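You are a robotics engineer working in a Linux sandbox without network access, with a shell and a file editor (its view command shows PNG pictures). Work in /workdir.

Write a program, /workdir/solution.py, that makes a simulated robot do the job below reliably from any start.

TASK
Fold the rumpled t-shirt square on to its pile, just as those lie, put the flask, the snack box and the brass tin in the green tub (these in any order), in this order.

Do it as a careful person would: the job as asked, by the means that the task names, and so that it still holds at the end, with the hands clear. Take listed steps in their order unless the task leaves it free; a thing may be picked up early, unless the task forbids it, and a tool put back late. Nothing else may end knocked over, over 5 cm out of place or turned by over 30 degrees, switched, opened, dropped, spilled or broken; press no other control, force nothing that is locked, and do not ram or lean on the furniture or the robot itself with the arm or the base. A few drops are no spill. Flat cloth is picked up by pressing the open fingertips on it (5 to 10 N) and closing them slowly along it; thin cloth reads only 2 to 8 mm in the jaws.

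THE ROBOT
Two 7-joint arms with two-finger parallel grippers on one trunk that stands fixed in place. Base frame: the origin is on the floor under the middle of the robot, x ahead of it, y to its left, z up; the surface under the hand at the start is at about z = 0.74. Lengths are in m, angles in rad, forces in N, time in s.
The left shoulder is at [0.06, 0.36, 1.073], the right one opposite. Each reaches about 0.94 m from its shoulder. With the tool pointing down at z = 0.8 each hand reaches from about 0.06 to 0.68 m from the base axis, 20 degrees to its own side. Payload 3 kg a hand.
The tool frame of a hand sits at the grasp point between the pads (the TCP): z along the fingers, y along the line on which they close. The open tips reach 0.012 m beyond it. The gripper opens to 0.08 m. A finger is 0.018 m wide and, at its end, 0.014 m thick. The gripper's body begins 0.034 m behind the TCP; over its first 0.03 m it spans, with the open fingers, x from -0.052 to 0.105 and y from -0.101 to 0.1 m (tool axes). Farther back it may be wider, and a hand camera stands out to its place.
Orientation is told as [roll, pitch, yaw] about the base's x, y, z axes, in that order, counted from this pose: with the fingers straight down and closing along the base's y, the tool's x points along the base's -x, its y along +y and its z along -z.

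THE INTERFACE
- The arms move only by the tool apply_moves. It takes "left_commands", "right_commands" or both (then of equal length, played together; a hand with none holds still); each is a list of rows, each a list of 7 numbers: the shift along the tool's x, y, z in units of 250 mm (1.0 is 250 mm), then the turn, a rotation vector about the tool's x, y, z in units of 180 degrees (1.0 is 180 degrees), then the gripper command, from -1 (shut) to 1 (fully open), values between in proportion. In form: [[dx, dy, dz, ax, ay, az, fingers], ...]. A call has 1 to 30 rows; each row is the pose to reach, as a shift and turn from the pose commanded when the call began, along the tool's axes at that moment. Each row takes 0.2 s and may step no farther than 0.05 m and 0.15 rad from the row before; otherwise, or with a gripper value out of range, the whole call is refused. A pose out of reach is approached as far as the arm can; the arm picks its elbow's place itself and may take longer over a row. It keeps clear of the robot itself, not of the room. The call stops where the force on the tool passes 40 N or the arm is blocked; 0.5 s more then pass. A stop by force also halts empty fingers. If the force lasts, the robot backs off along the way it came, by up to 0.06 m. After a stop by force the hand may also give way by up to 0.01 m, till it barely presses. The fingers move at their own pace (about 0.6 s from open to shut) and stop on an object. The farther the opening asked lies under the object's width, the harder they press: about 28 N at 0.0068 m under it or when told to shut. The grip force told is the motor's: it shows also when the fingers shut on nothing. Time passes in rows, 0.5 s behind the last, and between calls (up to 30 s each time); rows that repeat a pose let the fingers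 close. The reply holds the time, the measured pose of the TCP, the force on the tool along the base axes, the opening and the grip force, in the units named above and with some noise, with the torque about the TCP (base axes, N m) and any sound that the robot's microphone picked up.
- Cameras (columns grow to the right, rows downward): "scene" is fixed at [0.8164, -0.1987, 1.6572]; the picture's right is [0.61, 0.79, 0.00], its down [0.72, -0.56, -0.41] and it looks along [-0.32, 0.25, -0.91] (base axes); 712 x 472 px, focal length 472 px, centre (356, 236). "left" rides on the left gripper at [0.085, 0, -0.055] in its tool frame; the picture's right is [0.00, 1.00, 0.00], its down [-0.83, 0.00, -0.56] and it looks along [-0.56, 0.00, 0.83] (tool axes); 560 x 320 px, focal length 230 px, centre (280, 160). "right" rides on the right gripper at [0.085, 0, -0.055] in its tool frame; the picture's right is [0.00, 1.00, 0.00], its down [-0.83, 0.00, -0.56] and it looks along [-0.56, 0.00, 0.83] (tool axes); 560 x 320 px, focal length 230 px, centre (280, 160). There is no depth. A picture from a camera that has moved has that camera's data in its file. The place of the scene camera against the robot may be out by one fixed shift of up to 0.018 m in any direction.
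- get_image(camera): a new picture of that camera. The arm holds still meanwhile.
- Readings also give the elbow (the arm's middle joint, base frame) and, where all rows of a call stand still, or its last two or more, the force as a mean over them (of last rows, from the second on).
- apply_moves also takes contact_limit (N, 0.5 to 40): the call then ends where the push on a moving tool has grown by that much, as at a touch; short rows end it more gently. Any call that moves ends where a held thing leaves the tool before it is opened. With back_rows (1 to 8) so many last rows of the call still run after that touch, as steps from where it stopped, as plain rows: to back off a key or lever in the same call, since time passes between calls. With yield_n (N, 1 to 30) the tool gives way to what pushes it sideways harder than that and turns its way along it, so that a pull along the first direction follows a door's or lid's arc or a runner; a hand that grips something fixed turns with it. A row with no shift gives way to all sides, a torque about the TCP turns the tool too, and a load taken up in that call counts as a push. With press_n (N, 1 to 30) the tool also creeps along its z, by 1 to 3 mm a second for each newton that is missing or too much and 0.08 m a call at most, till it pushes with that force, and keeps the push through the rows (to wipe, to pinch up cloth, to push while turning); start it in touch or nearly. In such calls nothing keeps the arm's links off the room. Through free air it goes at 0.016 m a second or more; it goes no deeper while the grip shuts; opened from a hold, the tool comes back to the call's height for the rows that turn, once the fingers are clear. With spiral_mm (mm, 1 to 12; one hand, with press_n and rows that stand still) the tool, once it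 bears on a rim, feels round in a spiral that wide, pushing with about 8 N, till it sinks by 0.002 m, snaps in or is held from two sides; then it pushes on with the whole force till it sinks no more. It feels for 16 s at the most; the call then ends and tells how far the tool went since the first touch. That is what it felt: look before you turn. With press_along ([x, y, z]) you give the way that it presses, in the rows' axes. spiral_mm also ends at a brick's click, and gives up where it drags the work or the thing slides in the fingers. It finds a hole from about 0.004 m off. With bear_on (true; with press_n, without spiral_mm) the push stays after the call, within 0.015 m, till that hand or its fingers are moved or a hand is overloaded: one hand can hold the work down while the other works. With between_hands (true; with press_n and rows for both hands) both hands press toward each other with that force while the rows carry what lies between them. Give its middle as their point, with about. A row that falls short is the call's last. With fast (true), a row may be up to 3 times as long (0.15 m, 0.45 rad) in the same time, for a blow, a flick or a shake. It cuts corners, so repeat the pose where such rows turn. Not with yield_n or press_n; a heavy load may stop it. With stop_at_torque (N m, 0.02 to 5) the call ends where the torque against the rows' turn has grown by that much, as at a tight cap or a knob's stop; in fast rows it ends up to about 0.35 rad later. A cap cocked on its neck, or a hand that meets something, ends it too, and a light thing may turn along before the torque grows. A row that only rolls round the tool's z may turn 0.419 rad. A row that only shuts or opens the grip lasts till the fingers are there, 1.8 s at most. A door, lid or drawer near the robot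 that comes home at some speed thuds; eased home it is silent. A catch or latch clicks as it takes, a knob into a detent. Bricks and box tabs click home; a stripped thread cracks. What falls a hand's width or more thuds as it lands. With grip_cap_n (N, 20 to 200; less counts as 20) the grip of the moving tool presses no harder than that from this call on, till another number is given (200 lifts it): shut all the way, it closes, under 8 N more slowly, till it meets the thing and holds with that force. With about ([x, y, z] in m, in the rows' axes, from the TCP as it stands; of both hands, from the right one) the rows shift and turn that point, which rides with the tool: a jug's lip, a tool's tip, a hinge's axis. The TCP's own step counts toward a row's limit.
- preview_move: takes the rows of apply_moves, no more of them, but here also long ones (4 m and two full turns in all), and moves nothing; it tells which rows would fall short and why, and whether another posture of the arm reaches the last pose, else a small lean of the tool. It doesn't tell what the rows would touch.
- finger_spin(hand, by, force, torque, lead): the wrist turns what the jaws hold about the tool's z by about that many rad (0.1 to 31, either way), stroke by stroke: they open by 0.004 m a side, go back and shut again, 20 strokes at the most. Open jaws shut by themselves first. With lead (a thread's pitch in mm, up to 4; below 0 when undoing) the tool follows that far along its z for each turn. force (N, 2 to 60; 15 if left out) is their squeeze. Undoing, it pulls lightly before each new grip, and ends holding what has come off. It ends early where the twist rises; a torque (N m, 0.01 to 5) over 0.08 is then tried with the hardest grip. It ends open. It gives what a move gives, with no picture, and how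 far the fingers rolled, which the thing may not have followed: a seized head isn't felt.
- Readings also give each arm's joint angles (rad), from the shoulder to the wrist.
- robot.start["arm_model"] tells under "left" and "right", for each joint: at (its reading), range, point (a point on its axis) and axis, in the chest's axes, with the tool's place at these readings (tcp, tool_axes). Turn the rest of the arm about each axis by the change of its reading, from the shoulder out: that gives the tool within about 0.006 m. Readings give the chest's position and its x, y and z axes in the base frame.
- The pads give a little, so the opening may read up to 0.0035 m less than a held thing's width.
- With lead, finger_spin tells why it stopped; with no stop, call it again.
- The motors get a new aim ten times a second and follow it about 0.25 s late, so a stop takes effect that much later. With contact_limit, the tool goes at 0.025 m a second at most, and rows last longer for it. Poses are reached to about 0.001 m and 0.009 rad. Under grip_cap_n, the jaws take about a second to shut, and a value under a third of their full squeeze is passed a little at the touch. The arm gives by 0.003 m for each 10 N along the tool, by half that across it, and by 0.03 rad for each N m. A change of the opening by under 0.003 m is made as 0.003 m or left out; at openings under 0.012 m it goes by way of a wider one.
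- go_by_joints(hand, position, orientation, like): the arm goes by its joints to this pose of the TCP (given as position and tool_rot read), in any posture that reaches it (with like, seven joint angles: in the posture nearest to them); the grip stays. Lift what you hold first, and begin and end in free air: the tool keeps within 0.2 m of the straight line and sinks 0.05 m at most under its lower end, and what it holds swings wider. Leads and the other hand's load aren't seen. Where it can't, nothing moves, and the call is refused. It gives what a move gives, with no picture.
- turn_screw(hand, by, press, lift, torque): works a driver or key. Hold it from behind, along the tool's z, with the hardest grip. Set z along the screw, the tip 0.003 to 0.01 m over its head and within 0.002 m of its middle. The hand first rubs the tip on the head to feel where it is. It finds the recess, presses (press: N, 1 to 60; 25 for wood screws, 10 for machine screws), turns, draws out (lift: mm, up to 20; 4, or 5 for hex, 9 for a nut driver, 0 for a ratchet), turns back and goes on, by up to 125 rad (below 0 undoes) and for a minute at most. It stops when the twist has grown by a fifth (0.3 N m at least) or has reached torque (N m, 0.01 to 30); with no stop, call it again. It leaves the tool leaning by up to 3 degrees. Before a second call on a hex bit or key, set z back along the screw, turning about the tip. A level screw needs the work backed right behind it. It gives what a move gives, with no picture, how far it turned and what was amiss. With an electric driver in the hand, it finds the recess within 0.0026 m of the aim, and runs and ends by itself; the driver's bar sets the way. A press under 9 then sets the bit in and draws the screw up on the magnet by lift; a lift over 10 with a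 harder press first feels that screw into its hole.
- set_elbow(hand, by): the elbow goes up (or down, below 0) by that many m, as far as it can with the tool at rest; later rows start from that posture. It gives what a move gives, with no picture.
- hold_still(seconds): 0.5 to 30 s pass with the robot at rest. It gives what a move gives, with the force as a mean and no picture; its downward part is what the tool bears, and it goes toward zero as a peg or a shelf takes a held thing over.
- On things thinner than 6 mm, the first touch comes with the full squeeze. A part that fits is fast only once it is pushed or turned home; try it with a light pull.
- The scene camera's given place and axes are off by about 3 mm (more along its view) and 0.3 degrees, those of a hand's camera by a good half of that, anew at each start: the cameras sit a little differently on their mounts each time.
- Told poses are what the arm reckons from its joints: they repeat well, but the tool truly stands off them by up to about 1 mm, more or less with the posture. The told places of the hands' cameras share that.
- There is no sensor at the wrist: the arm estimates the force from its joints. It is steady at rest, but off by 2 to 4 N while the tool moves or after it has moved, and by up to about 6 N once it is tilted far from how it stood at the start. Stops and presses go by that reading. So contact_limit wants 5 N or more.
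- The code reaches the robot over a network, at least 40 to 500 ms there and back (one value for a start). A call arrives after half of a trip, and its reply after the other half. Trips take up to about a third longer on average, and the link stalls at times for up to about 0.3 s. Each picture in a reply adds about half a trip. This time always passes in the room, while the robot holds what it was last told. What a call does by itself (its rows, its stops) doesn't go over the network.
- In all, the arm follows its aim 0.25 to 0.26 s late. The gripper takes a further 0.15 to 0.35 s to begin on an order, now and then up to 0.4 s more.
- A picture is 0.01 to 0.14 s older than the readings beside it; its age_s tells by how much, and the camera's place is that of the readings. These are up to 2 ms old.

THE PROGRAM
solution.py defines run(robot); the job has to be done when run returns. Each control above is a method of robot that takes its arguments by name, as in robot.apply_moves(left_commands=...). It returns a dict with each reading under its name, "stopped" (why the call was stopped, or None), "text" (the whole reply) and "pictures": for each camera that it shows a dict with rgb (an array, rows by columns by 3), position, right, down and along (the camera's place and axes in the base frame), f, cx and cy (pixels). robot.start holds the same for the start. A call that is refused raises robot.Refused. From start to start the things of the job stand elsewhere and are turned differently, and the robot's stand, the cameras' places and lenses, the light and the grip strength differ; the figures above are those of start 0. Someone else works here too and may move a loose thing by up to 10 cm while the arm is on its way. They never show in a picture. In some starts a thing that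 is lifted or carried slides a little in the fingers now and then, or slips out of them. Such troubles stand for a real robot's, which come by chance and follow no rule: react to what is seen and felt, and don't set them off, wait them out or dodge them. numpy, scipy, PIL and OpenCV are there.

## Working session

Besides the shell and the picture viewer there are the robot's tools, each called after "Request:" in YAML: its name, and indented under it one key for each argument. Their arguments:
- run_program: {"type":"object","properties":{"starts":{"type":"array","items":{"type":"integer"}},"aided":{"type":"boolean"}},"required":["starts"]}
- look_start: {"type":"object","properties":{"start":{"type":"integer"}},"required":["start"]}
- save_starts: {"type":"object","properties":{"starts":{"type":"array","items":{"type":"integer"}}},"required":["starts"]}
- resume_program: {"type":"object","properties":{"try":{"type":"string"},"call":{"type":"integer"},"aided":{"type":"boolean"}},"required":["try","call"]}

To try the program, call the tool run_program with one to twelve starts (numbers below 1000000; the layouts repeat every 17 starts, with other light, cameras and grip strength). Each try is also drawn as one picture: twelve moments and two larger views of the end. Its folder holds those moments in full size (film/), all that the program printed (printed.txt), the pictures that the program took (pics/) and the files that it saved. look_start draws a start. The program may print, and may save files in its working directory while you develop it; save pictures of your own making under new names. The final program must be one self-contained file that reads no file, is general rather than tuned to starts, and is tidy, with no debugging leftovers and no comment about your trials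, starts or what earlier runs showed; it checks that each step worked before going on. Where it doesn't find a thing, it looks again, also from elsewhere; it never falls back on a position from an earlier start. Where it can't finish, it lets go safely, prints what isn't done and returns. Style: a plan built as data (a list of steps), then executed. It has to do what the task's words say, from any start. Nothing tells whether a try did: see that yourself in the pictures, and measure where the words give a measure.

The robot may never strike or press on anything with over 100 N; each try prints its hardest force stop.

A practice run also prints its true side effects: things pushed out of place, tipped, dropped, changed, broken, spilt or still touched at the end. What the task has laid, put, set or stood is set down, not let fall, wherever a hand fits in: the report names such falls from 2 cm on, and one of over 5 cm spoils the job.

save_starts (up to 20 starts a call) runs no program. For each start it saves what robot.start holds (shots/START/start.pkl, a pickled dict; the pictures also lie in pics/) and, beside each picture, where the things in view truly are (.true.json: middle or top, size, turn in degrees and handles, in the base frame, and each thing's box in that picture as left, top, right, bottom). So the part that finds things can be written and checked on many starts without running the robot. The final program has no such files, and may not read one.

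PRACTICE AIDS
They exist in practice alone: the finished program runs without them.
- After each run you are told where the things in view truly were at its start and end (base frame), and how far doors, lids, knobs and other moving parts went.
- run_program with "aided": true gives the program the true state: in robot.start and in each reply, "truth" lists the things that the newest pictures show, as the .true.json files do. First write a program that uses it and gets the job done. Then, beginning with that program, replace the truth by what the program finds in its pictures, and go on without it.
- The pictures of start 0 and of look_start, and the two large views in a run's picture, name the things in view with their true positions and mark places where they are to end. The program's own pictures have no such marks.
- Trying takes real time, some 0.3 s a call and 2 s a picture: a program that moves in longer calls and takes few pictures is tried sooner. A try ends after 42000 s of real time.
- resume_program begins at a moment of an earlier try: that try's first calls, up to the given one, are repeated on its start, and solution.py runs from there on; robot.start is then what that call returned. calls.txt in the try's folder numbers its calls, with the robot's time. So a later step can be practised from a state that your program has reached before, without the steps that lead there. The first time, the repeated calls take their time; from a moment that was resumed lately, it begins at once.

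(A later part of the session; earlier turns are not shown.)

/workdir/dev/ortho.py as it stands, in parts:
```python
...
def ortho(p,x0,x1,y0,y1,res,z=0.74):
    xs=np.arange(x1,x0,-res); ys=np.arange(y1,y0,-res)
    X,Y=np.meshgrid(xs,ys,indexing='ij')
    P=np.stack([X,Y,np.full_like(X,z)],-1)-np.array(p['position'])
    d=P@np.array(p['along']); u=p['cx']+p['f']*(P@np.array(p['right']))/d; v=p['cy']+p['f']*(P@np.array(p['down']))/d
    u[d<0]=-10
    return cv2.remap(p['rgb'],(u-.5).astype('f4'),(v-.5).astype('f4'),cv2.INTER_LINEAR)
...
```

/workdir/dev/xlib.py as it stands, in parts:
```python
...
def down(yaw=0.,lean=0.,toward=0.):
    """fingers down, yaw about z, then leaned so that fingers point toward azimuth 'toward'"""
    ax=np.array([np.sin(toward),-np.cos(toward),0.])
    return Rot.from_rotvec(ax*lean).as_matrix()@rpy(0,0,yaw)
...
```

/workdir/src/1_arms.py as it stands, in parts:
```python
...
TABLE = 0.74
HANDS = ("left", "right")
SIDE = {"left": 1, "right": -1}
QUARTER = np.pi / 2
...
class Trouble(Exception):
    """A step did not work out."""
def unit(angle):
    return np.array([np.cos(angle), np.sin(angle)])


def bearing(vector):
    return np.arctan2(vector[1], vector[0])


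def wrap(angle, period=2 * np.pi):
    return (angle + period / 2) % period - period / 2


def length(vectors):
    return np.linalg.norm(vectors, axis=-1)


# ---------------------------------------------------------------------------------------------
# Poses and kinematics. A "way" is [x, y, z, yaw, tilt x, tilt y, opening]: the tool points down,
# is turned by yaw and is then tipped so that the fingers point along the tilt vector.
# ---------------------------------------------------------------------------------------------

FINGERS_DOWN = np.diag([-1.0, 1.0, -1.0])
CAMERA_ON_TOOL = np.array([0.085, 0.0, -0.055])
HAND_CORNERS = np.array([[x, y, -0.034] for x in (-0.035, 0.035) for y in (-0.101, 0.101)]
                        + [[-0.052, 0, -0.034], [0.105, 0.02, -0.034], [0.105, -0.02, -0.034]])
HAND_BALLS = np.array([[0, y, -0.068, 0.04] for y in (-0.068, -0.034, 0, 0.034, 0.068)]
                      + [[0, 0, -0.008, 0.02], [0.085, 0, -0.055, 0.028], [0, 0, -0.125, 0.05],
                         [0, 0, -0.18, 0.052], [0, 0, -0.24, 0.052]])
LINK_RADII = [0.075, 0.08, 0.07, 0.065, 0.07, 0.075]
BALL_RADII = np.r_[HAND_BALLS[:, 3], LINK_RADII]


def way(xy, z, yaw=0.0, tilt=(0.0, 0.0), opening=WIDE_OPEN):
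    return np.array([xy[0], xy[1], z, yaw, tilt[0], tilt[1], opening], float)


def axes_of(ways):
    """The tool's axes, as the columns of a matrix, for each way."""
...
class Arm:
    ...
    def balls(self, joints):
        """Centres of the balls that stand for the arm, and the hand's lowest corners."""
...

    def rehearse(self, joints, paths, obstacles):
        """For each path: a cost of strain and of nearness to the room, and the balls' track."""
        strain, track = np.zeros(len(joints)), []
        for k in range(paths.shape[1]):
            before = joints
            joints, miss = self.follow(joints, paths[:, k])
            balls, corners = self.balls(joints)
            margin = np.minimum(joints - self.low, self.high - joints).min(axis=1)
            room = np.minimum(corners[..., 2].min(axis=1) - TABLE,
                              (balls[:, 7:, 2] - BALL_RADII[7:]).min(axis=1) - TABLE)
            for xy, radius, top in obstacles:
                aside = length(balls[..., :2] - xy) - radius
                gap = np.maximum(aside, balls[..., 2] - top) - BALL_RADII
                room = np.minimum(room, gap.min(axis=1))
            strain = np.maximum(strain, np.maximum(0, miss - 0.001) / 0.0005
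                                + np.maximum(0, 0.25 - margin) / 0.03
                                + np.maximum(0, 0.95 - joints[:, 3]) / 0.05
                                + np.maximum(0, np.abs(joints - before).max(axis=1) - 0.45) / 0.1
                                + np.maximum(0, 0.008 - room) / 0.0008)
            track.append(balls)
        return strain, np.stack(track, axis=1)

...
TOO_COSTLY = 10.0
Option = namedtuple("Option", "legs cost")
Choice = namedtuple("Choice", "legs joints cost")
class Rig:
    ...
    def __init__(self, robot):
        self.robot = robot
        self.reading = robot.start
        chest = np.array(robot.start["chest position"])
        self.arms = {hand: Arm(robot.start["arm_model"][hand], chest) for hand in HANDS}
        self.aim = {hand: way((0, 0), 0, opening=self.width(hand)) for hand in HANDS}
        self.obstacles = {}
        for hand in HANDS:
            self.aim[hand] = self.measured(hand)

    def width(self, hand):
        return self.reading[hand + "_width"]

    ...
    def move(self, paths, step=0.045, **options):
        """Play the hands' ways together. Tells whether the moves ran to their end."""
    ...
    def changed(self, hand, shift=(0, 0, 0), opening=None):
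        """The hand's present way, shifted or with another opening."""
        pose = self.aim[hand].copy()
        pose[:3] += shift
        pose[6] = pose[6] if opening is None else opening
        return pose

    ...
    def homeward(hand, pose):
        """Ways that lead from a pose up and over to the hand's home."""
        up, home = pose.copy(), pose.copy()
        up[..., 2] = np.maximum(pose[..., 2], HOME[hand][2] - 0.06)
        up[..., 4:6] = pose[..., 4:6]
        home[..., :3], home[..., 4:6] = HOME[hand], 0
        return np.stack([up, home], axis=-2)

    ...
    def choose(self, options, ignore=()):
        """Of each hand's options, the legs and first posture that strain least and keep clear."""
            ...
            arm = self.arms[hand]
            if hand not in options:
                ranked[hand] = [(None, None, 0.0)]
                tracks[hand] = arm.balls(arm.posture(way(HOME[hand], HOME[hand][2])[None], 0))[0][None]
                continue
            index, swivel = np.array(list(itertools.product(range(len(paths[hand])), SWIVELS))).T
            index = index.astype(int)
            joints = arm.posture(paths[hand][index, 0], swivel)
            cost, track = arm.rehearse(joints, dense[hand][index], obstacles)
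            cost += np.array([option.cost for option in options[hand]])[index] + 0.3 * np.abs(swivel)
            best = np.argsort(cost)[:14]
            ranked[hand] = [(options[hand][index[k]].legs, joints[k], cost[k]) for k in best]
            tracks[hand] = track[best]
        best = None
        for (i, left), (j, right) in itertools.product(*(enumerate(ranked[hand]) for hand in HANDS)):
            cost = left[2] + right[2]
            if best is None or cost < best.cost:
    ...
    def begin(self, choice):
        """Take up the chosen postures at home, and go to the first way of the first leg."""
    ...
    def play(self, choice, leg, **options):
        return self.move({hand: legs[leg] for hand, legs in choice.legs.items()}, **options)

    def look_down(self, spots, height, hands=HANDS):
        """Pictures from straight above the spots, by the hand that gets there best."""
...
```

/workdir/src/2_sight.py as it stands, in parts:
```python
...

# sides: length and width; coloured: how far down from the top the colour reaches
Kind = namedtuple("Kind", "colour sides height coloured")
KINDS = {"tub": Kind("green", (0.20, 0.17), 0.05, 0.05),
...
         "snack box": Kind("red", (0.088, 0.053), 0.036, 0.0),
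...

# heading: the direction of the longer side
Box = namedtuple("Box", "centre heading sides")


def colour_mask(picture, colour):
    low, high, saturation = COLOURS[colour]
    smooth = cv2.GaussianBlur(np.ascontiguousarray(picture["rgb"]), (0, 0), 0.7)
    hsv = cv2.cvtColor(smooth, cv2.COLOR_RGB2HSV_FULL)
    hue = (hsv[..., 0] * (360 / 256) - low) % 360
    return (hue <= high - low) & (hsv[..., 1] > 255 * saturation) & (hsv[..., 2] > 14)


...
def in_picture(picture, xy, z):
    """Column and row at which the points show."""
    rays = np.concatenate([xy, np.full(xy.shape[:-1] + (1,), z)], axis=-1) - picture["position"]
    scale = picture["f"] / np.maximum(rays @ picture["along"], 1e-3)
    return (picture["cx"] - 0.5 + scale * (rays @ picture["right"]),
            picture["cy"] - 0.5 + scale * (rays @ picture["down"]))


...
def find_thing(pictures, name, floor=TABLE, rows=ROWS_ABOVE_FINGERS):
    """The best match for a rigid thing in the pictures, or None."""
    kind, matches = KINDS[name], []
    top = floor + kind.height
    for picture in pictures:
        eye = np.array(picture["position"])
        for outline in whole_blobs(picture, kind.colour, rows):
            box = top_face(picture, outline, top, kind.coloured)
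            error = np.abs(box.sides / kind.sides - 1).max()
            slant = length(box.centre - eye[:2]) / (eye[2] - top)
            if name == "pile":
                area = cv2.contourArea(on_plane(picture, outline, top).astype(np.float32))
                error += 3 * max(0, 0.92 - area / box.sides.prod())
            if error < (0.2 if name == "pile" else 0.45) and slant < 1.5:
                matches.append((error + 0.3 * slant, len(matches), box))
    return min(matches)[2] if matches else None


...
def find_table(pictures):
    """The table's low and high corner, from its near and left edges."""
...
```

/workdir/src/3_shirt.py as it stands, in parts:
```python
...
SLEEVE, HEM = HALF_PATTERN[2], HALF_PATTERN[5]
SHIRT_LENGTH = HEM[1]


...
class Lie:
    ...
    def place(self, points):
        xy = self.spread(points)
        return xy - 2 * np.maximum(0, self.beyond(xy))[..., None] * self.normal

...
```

```bash
cd /workdir; python3 - <<'E'
import sys,pickle,cv2,numpy as np
sys.path.insert(0,'dev')
from ortho import ortho
ims=[]
for f in ['007_start22/p03_laid1_right','007_start22/p04_laid2_right','007_start5/p03_laid1_right','007_start56/p04_laid2_right','007_start56/p05_collar_right','007_start39/p03_laid1_right','007_start5/p04_laid2_right','010_start56/p03_up_right']:
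    p,T=pickle.load(open(f'runs/{f}.pkl','rb')); n=[t for t in T if t['name']=='yellow t-shirt'][0]['neck']
    im=ortho(p,n[0]-.1,n[0]+.1,n[1]-.1,n[1]+.1,.0007,.743)[:285,:285,::-1].copy(); cv2.circle(im,(142,142),2,(0,0,255),-1); ims.append(im)
cv2.imwrite('view/a.png',np.vstack([np.hstack(ims[:4]),np.hstack(ims[4:])]))
E
```

```text
(no output)
```

View /workdir/view/a.png

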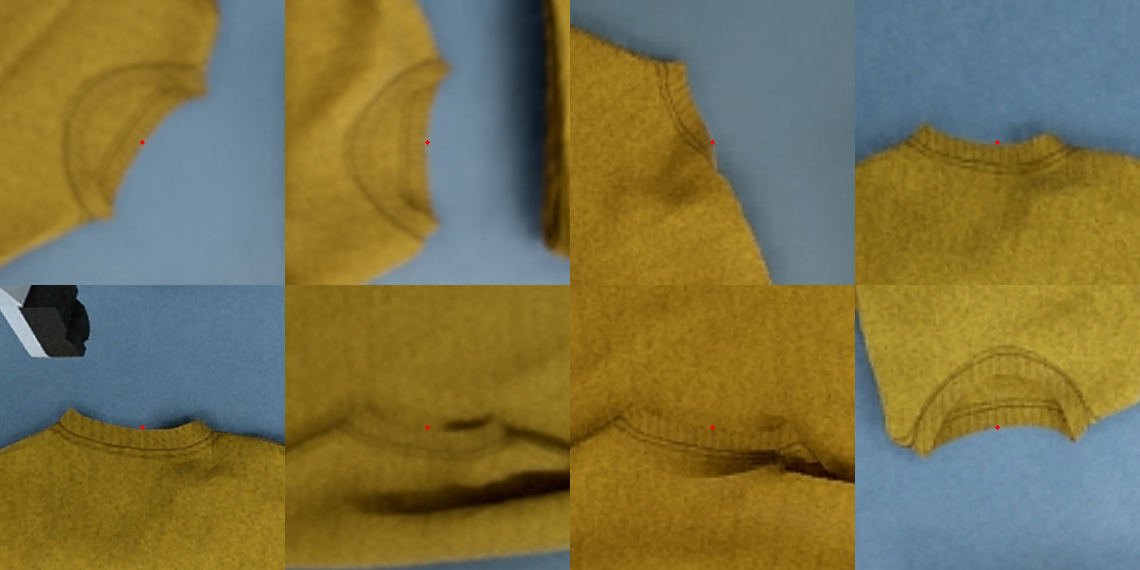

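```bash
cd /workdir; python3 - <<'E'
s=open('src/1_arms.py').read()
s=s.replace('''def length(vectors):
    return np.linalg.norm(vectors, axis=-1)
''','''def length(vectors):
    return np.linalg.norm(vectors, axis=-1)


def spun(vectors, angle):
    return np.asarray(vectors) @ np.array([unit(angle), unit(angle + QUARTER)])


class Box(namedtuple("Box", "centre heading sides")):
    """A rectangle on the table. Its first side runs along the heading."""

    def gap(self, xy):
        """Distance of points from the rectangle, below zero inside it."""
        over = np.abs(spun(xy - self.centre, -self.heading)) - np.asarray(self.sides) / 2
        return length(np.maximum(over, 0)) + np.minimum(over.max(axis=-1), 0)

    def rim(self, margin=0.0):
        """The corners and the middles of the sides, in order."""
        ring = np.array([[1, 1], [0, 1], [-1, 1], [-1, 0], [-1, -1], [0, -1], [1, -1], [1, 0]])
        return self.centre + spun(ring * (np.asarray(self.sides) / 2 + margin), self.heading)
''')
s=s.replace('''                      + [[0, 0, -0.008, 0.02], [0.085, 0, -0.055, 0.028], [0, 0, -0.125, 0.05],
                         [0, 0, -0.18, 0.052], [0, 0, -0.24, 0.052]])''','''                      + [[0, y, -0.003, 0.015] for y in (-0.042, 0.042)]
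                      + [[0.085, 0, -0.055, 0.028], [0, 0, -0.125, 0.05], [0, 0, -0.18, 0.052],
                         [0, 0, -0.24, 0.052]])''')
s=s.replace("def rehearse(self, joints, paths, obstacles):","def rehearse(self, joints, paths, obstacles, wall):")
s=s.replace('''            room = np.minimum(corners[..., 2].min(axis=1) - TABLE,
                              (balls[:, 7:, 2] - BALL_RADII[7:]).min(axis=1) - TABLE)
            for xy, radius, top in obstacles:
                aside = length(balls[..., :2] - xy) - radius
                gap = np.maximum(aside, balls[..., 2] - top) - BALL_RADII
                room = np.minimum(room, gap.min(axis=1))
''','''            room = np.min([corners[..., 2].min(axis=1) - TABLE,
                           (balls[:, 8:, 2] - BALL_RADII[8:]).min(axis=1) - TABLE,
                           wall - (balls[..., 0] + BALL_RADII).max(axis=1)], axis=0)
            for box, top in obstacles:
                aside = np.maximum(box.gap(balls[..., :2]), 0)
                gap = np.hypot(aside, np.maximum(balls[..., 2] - top, 0)) - BALL_RADII
                room = np.minimum(room, gap.min(axis=1))
''')
s=s.replace("        self.obstacles = {}\n","        self.obstacles = {}\n        self.wall = np.inf\n")
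s=s.replace("arm.rehearse(joints, dense[hand][index], obstacles)","arm.rehearse(joints, dense[hand][index], obstacles, self.wall)")
s=s.replace("        up[..., 4:6] = pose[..., 4:6]\n","")
open('src/1_arms.py','w').write(s)
s=open('src/2_sight.py').read()
s=s.replace('''
# heading: the direction of the longer side
Box = namedtuple("Box", "centre heading sides")
''','')
s=s.replace('''# sides: length and width; coloured: how far down from the top the colour reaches
Kind = namedtuple("Kind", "colour sides height coloured")
KINDS = {"tub": Kind("green", (0.20, 0.17), 0.05, 0.05),
         "flask": Kind("blue", (0.034, 0.034), 0.135, 0.02),
         "snack box": Kind("red", (0.088, 0.053), 0.036, 0.0),
         "brass tin": Kind("yellow", (0.048, 0.047), 0.044, 0.04),
         "pile": Kind("yellow", (0.216, 0.178), 0.042, 0.03)}''','''# patch: length and width of the coloured top; coloured: how far down the colour reaches
Kind = namedtuple("Kind", "colour patch coloured sides height")
KINDS = {"tub": Kind("green", (0.20, 0.17), 0.05, (0.20, 0.17), 0.05),
         "flask": Kind("blue", (0.034, 0.034), 0.02, (0.05, 0.05), 0.135),
         "snack box": Kind("red", (0.088, 0.053), 0.0, (0.088, 0.053), 0.036),
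         "brass tin": Kind("yellow", (0.048, 0.047), 0.04, (0.054, 0.054), 0.044),
         "pile": Kind("yellow", (0.216, 0.178), 0.03, (0.229, 0.189), 0.042)}''')
s=s.replace("box.sides / kind.sides - 1","box.sides / kind.patch - 1").replace("matches.append((error + 0.3 * slant, len(matches), box))","matches.append((error + 0.3 * slant, len(matches), box._replace(sides=kind.sides)))")
open('src/2_sight.py','w').write(s)
s=open('src/3_shirt.py').read()
s=s.replace('''SHIRT_LENGTH = HEM[1]
''','''FRONT_SEAM = np.c_[0.058 * np.sin(np.linspace(-1.25, 1.25, 31)),
                   0.076 * np.cos(np.linspace(-1.25, 1.25, 31)) ** 0.9 - 0.022]
''')
s+='''

def find_collar(picture, neck, heading, z, search=0.016):
    """Look for the deep seam of the collar's front: its contrast, and the neck's place by it."""
    rgb = picture["rgb"].astype(np.float32)
    shade = np.log(cv2.GaussianBlur(rgb[..., 0] + rgb[..., 1], (0, 0), 0.6) + 1)
    shade[~colour_mask(picture, "yellow")] = np.nan
    normals = spun(np.gradient(FRONT_SEAM, axis=0), QUARTER)
    normals *= 0.0045 / length(normals)[:, None]
    offsets = np.arange(-search, search + 1e-6, 0.0015)
    necks = neck + np.array(list(itertools.product(offsets, offsets)))
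    best = (0.0, neck)
    for turn, stretch in itertools.product(np.linspace(-0.2, 0.2, 5), (0.85, 0.93, 1.0)):
        lines = np.stack([FRONT_SEAM, FRONT_SEAM + normals, FRONT_SEAM - normals]) * [stretch, 1]
        u, v = in_picture(picture, necks[:, None, None] + spun(lines, heading + turn - QUARTER), z)
        values = ndimage.map_coordinates(shade, [v, u], order=1, cval=np.nan)
        contrast = np.nan_to_num(np.minimum(values[:, 1], values[:, 2]) - values[:, 0], nan=-0.03)
        score = np.clip(contrast, -0.03, 0.1).mean(axis=1)
        if score.max() > best[0]:
            best = (score.max(), necks[score.argmax()])
    return best
'''
open('src/3_shirt.py','w').write(s)
E
cat > src/4_things.py <<'E'


# ---------------------------------------------------------------------------------------------
# Handling the rigid things.
# ---------------------------------------------------------------------------------------------

# height: of the TCP over the thing's foot; width: between the pads; opening: on the way in
Grasp = namedtuple("Grasp", "height width opening")
GRASPS = {"tub": Grasp(0.028, 0.004, 0.04), "flask": Grasp(0.108, 0.05, 0.08),
          "snack box": Grasp(0.023, 0.053, 0.08), "brass tin": Grasp(0.028, 0.054, 0.08)}
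TUB_FLOOR = TABLE + 0.005
PLACES_IN_TUB = {"snack box": (-0.033, 0.024), "brass tin": (0.03, -0.042), "flask": (0.05, 0.035)}
SURVEY = {"right": [(x, -0.5) for x in (0.38, 0.52, 0.66, 0.80)],
          "left": [(x, 0.08) for x in (0.38, 0.52, 0.66, 0.80)]}
STRIP_X = 0.475
STRIP_Y = 0.045
PILE_Y = -0.285


def usable_yaws(hand, yaw, period):
    """The yaws, alike but for whole periods, that the hand's wrist can take at its home."""
    yaws = yaw + period * np.arange(-24, 25)
    return yaws[(-SIDE[hand] * yaws > -1.9) & (-SIDE[hand] * yaws < 3.5)]


class Bench:
    """The table with the rigid things on it."""

    def __init__(self, rig):
        self.rig = rig
        self.low = self.high = None
        self.things, self.homes, self.floors, self.reserved = {}, {}, {}, {}

    def note(self, name, box, floor=TABLE):
        self.things[name], self.floors[name] = box, floor
        self.rig.obstacles[name] = (box, floor + KINDS[name].height)

    def survey(self):
        pictures = []
        for shift in (0.0, 0.12, -0.12):
            for hand, spots in SURVEY.items():
                pictures += self.rig.look_down(np.array(spots) + [-abs(shift) / 3, shift], 0.5, [hand])
            table = find_table(pictures)
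            found = {name: find_thing(pictures, name) for name in KINDS}
            missing = [name for name, box in found.items() if box is None] + ["table"] * (table is None)
            if not missing:
                break
        else:
            raise Trouble("could not find: " + ", ".join(missing))
        self.low, self.high = table
        self.rig.wall = self.high[0] + 0.02
        for name, box in found.items():
            self.note(name, box)
        self.homes["pile"] = self.see("pile")
        return pictures

    def see(self, name):
        """Look at a thing from right above; if it is not there, all round that place."""
        floor, last = self.floors[name], self.things[name].centre
        height = floor - TABLE + KINDS[name].height + (0.36 if name in ("tub", "pile") else 0.28)
        for _ in range(3):
            box = find_thing(self.rig.look_down([self.in_view(last)], height), name, floor)
            if box is None:
                ring = last + np.array([[-0.14, 0], [0, 0], [0.14, 0]])
                box = find_thing(self.rig.look_down([self.in_view(xy) for xy in ring], 0.5), name, floor)
            if box is None:
                pictures = [picture for hand, spots in SURVEY.items()
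                            for picture in self.rig.look_down(spots, 0.5, [hand])]
                box = find_thing(pictures, name, floor)
            if box is None:
                raise Trouble(f"the {name} is not to be seen")
            self.note(name, box, floor)
            if length(box.centre - last) < 0.03:
                break
            last = box.centre
        return box

    def in_view(self, xy):
        """The nearest point to xy that a camera gets above."""
        shoulder = self.rig.arms["left" if xy[1] > 0 else "right"].shoulder[:2]
        span = length(xy - shoulder)
        return shoulder + (xy - shoulder) * np.clip(span, 0.34, 0.8) / span

    def pile_stand(self):
        """Where both hands reach the pile."""
        return np.array([np.clip(self.homes["pile"].centre[0], 0.5, self.low[0] + 0.135)
                         if self.low[0] > 0.365 else 0.5, PILE_Y])

    def busy_areas(self):
        """Where the shirt is worked on, and where the pile is slid along."""
        far = max(0.88, self.low[0] + 0.53)
        work = Box(np.array([(self.low[0] + far) / 2, 0.0]), 0.0, (far - self.low[0], 0.6))
        start, end = self.homes["pile"].centre, self.pile_stand()
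        lane = Box((start + end) / 2 + 0.04 * unit(bearing(start - end)), bearing(start - end),
                   (length(start - end) + 0.29, 0.29))
        return [work, lane]

    def room_at(self, name, heading, centres, areas):
        """How much room a thing would have at each of the centres."""
        rims = centres[:, None] + Box(np.zeros(2), heading, KINDS[name].sides).rim()
        areas = areas + [box for other, box in self.reserved.items() if other != name]
        room = np.min([area.gap(rims).min(axis=1) for area in areas], axis=0, initial=1.0)
        room -= 0.05 * (name == "flask")
        for other, (box, _) in self.rig.obstacles.items():
            if other != name and other not in self.reserved:
                spare = 0.07 if "flask" in (name, other) else 0.035
                room = np.minimum(room, box.gap(rims).min(axis=1) - spare)
        return room

    def reach(self, hand, xy):
        span = length(xy - self.rig.arms[hand].shoulder[:2])
        return (span > 0.33) & (span < 0.765)

    def free_spots(self, name, areas, both_hands=False):
        """Places on the table for a thing, the best first."""
        axes = [np.arange(low, high, 0.015) for low, high in zip(self.low, self.high)]
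        centres = np.array(list(itertools.product(*axes)))
        spots = []
        for heading in (0.0, QUARTER) if name == "tub" else (self.things[name].heading,):
            half = np.abs(spun(np.array(KINDS[name].sides) / 2, heading))
            inset = half - 0.015 if name == "tub" else np.full(2, 0.05)
            fits = ((centres > self.low + inset) & (centres < self.high - inset - [0.05, 0])).all(axis=1)
            reaches = [self.reach(hand, centres) for hand in HANDS]
            fits &= np.all(reaches, axis=0) if both_hands else np.any(reaches, axis=0)
            room = self.room_at(name, heading, centres, areas)
            cost = 0.03 * length(centres - self.things[name].centre) - np.minimum(room, 0.05)
            spots += [(cost[k], Box(centres[k], heading, KINDS[name].sides))
                      for k in np.flatnonzero(fits & (room > -0.03))]
        kept = []
        for _, box in sorted(spots, key=lambda spot: spot[0]):
            if len(kept) < 8 and all(length(box.centre - other.centre) > 0.06 for other in kept):
                kept.append(box)
        return kept

    def holds(self, name, hand):
        """Ways of gripping a thing: the place of the TCP from its middle, and the yaw."""
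        box = self.things[name]
        if name == "tub":
            walls = [(box.heading + k * QUARTER, box.sides[k % 2] / 2 - 0.004) for k in range(4)]
            return [(out * unit(angle), yaw, 5 * (out - 0.08)) for angle, out in walls
                    for yaw in usable_yaws(hand, angle + QUARTER, np.pi)]
        period = np.pi if name == "snack box" else np.pi / 6
        return [(np.zeros(2), yaw, 0.0) for yaw in usable_yaws(hand, box.heading, period)]

    def carry_heights(self, name, line):
        """How high the thing's foot has to be along a line, to pass over what is in the way."""
        radius = length(KINDS[name].sides) / 2 + 0.025
        heights = np.full(len(line), TABLE + 0.025)
        for other, (box, top) in self.rig.obstacles.items():
            if other != name:
                heights = np.maximum(heights, np.where(box.gap(line) < radius, top + 0.025, 0))
        return ndimage.maximum_filter1d(heights, 3, mode="nearest")

    def plan_carry(self, name, goal, floor, turn_period):
        """The best way of taking a thing to a goal; the goal's heading counts up to the period."""
        box, grasp = self.things[name], GRASPS[name]
        share = np.linspace(0, 1, 2 + int(length(goal.centre - box.centre) / 0.04))
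        line = box.centre + share[:, None] * (goal.centre - box.centre)
        heights = self.carry_heights(name, line) + grasp.height
        low, set_down = self.floors[name] + grasp.height, floor + grasp.height
        in_tub = floor != TABLE
        leans = (0.0, 0.15, -0.15) if in_tub and name != "flask" else (0.0, 0.25, -0.2, 0.55, 0.8)
        hover = max(0.08, KINDS[name].height - grasp.height + 0.07)
        choices = []
        for hand in HANDS:
            shoulder = self.rig.arms[hand].shoulder[:2]
            if max(length(xy - shoulder) for xy in (box.centre, goal.centre)) > 0.97:
                continue
            options = []
            for (offset, yaw, cost), lean in itertools.product(self.holds(name, hand), leans):
                if name == "tub" or name == "snack box":
                    turns = wrap(goal.heading - box.heading, turn_period) + turn_period * np.arange(-2, 3)
                else:
                    turns = wrap(goal.heading - yaw, turn_period) + turn_period * np.arange(-2, 3)
                for turn in turns[np.abs(turns) < 2.4]:
                    path = np.array([way(xy + spun(offset, part * turn), z, yaw + part * turn,
                                         -lean * unit(yaw + part * turn), 0.0)
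                                     for xy, z, part in zip(line, heights, share)])
                    take, put = path[0].copy(), path[-1].copy()
                    take[[2, 6]], put[2] = (low, grasp.opening), set_down
                    over, near, off = take.copy(), put.copy(), put.copy()
                    over[:3] -= hover * axes_of(take)[:, 2]
                    off[:3] -= hover * axes_of(put)[:, 2]
                    near[2] += 0.025
                    off[6] = grasp.width + 0.014
                    options.append(Option([over[None], take[None], np.vstack([path, near]), put[None], off[None]],
                                          cost + 3 * abs(lean) + 0.3 * abs(turn)))
            choices.append(self.rig.choose({hand: options}, (name, "tub") if in_tub else (name,)))
        return min(choices, key=lambda choice: choice.cost, default=Choice({}, {}, np.inf))

    def aim_again(self, name, hand, legs):
        """From right over a small thing, look once more and mend the legs. False if it has moved."""
        floor, planned = self.floors[name], self.things[name]
        box = find_thing([self.rig.picture(hand)], name, floor)
        if box is None:
            return False
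        self.note(name, box, floor)
        turn = wrap(box.heading - planned.heading, np.pi) * (name == "snack box")
        if length(box.centre - planned.centre) > 0.015 or abs(turn) > 0.2:
            return False
        for pose in (legs[0][0], legs[1][0], legs[2][0]):
            pose[:2] += box.centre - planned.centre
            pose[3] += turn
        return self.rig.move({hand: legs[0]})

    def carry(self, name, choice, goal, floor):
        """Take a thing up and set it down. Tells whether it stayed in the hand all the way."""
        rig, grasp = self.rig, GRASPS[name]
        (hand, legs), = choice.legs.items()
        rig.begin(choice)
        if name != "tub" and not self.aim_again(name, hand, legs):
            return False
        held = rig.play(choice, 1, contact_limit=10)
        if held:
            rig.move({hand: [rig.changed(hand, opening=0.0)]}, grip_cap_n=20 if name == "snack box" else 200)
            held = abs(rig.width(hand) - grasp.width) < (0.0033 if name == "tub" else 0.007)
        if not held:
            rig.move({hand: [rig.changed(hand, opening=grasp.opening), legs[0][0]]}, grip_cap_n=200)
            return False
        arrived = rig.play(choice, 2, step=0.03)
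        if not arrived:
            here = rig.aim[hand][:2] - legs[1][0][:2] + self.things[name].centre
            goal, floor = goal._replace(centre=here), TABLE
        if rig.width(hand) > grasp.width / 3:
            rig.move({hand: [rig.changed(hand, (0, 0, floor + grasp.height - 0.002 - rig.aim[hand][2]))]},
                     contact_limit=6)
        else:
            arrived = False
        opened = rig.changed(hand, opening=legs[4][0][6])
        rig.move({hand: [opened]})
        rig.move({hand: [np.r_[opened[:3] + legs[4][0][:3] - legs[3][0][:3], opened[3:]]]}, grip_cap_n=200)
        self.note(name, goal, floor)
        return arrived

    def bring(self, name, goals_of, floor=TABLE, turn_period=QUARTER, tolerance=0.03):
        """Bring a thing to the first of its goals that can be reached, and see that it is there."""
        self.see(name)
        for _ in range(6):
            plans = ((goal, floor, self.plan_carry(name, goal, floor, turn_period)) for goal in goals_of())
            relays = ((goal, TABLE, self.plan_carry(name, goal, TABLE, QUARTER))
                      for goal in self.free_spots(name, [], both_hands=True))
            plan = next((plan for plan in itertools.chain(plans, relays) if plan[2].cost < TOO_COSTLY / 2), None)
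            if plan is None:
                raise Trouble(f"no safe way to carry the {name}")
            goal, onto, choice = plan
            final = any(length(goal.centre - other.centre) < 0.002 for other in goals_of())
            self.carry(name, choice, goal, onto)
            if length(self.see(name).centre - goal.centre) < tolerance and final:
                return
        raise Trouble(f"the {name} did not get to its place")

    def clear_room(self):
        """Set the tub and the small things aside, out of the way of the shirt and the pile."""
        areas = self.busy_areas()
        tub = self.homes["tub"] = self.see("tub")
        self.reserved = dict(self.things)
        del self.reserved["pile"]
        self.reserved = {name: box._replace(sides=(0, 0), centre=self.low - 1) for name, box in self.reserved.items()}
        spots = self.free_spots("tub", areas)
        self.reserved = {"tub's spot": spots[0]._replace(sides=np.add(tub.sides, 0.08))} if spots else {}
        areas_with_tub = areas + [tub._replace(sides=np.add(tub.sides, 0.06))]
        for name in ("flask", "snack box", "brass tin"):
            box = self.things[name]
            if self.room_at(name, box.heading, box.centre[None], areas_with_tub)[0] < 0.01:
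                self.bring(name, lambda: self.free_spots(name, areas_with_tub))
        self.reserved = {}
        self.homes["tub"] = self.see("tub")
        self.bring("tub", lambda: self.free_spots("tub", areas), turn_period=np.pi)

    def put_tub_back(self):
        self.bring("tub", lambda: [self.homes["tub"]], turn_period=2 * np.pi, tolerance=0.012)

    def put_in_tub(self, name):
        tub = self.see("tub")
        goal = Box(tub.centre + spun(PLACES_IN_TUB[name], tub.heading), tub.heading + QUARTER, KINDS[name].sides)
        self.bring(name, lambda: [goal], TUB_FLOOR, QUARTER if name == "flask" else np.pi)
E
```

```text
(no output)
```

```bash
cd /workdir && ls && ls src dev && cat build.sh && wc -l src/*
```

```text
__pycache__
build.sh
dev
pics
runs
shots
solution.py
src
start0
view
dev:
cat.py
data.py
e_survey.py
fake.py
fitview.py
hook.py
mk.sh
ortho.py
sheet.py
sol.py
top.py
tr.py
xlib.py

src:
1_arms.py
2_sight.py
3_shirt.py
4_things.py
#!/bin/bash
# build.sh final | build.sh exp.py
cd /workdir; rm -rf /tmp/var; mkdir -p /tmp/var; chmod 777 /tmp/var
cat src/[0-9]*.py > dev/sol.py
if [ "$1" = final ]; then cp dev/sol.py solution.py; else cat dev/sol.py dev/hook.py "$1" > solution.py; fi
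python3 -m py_compile solution.py
  391 src/1_arms.py
  141 src/2_sight.py
  184 src/3_shirt.py
  276 src/4_things.py
  992 total
```

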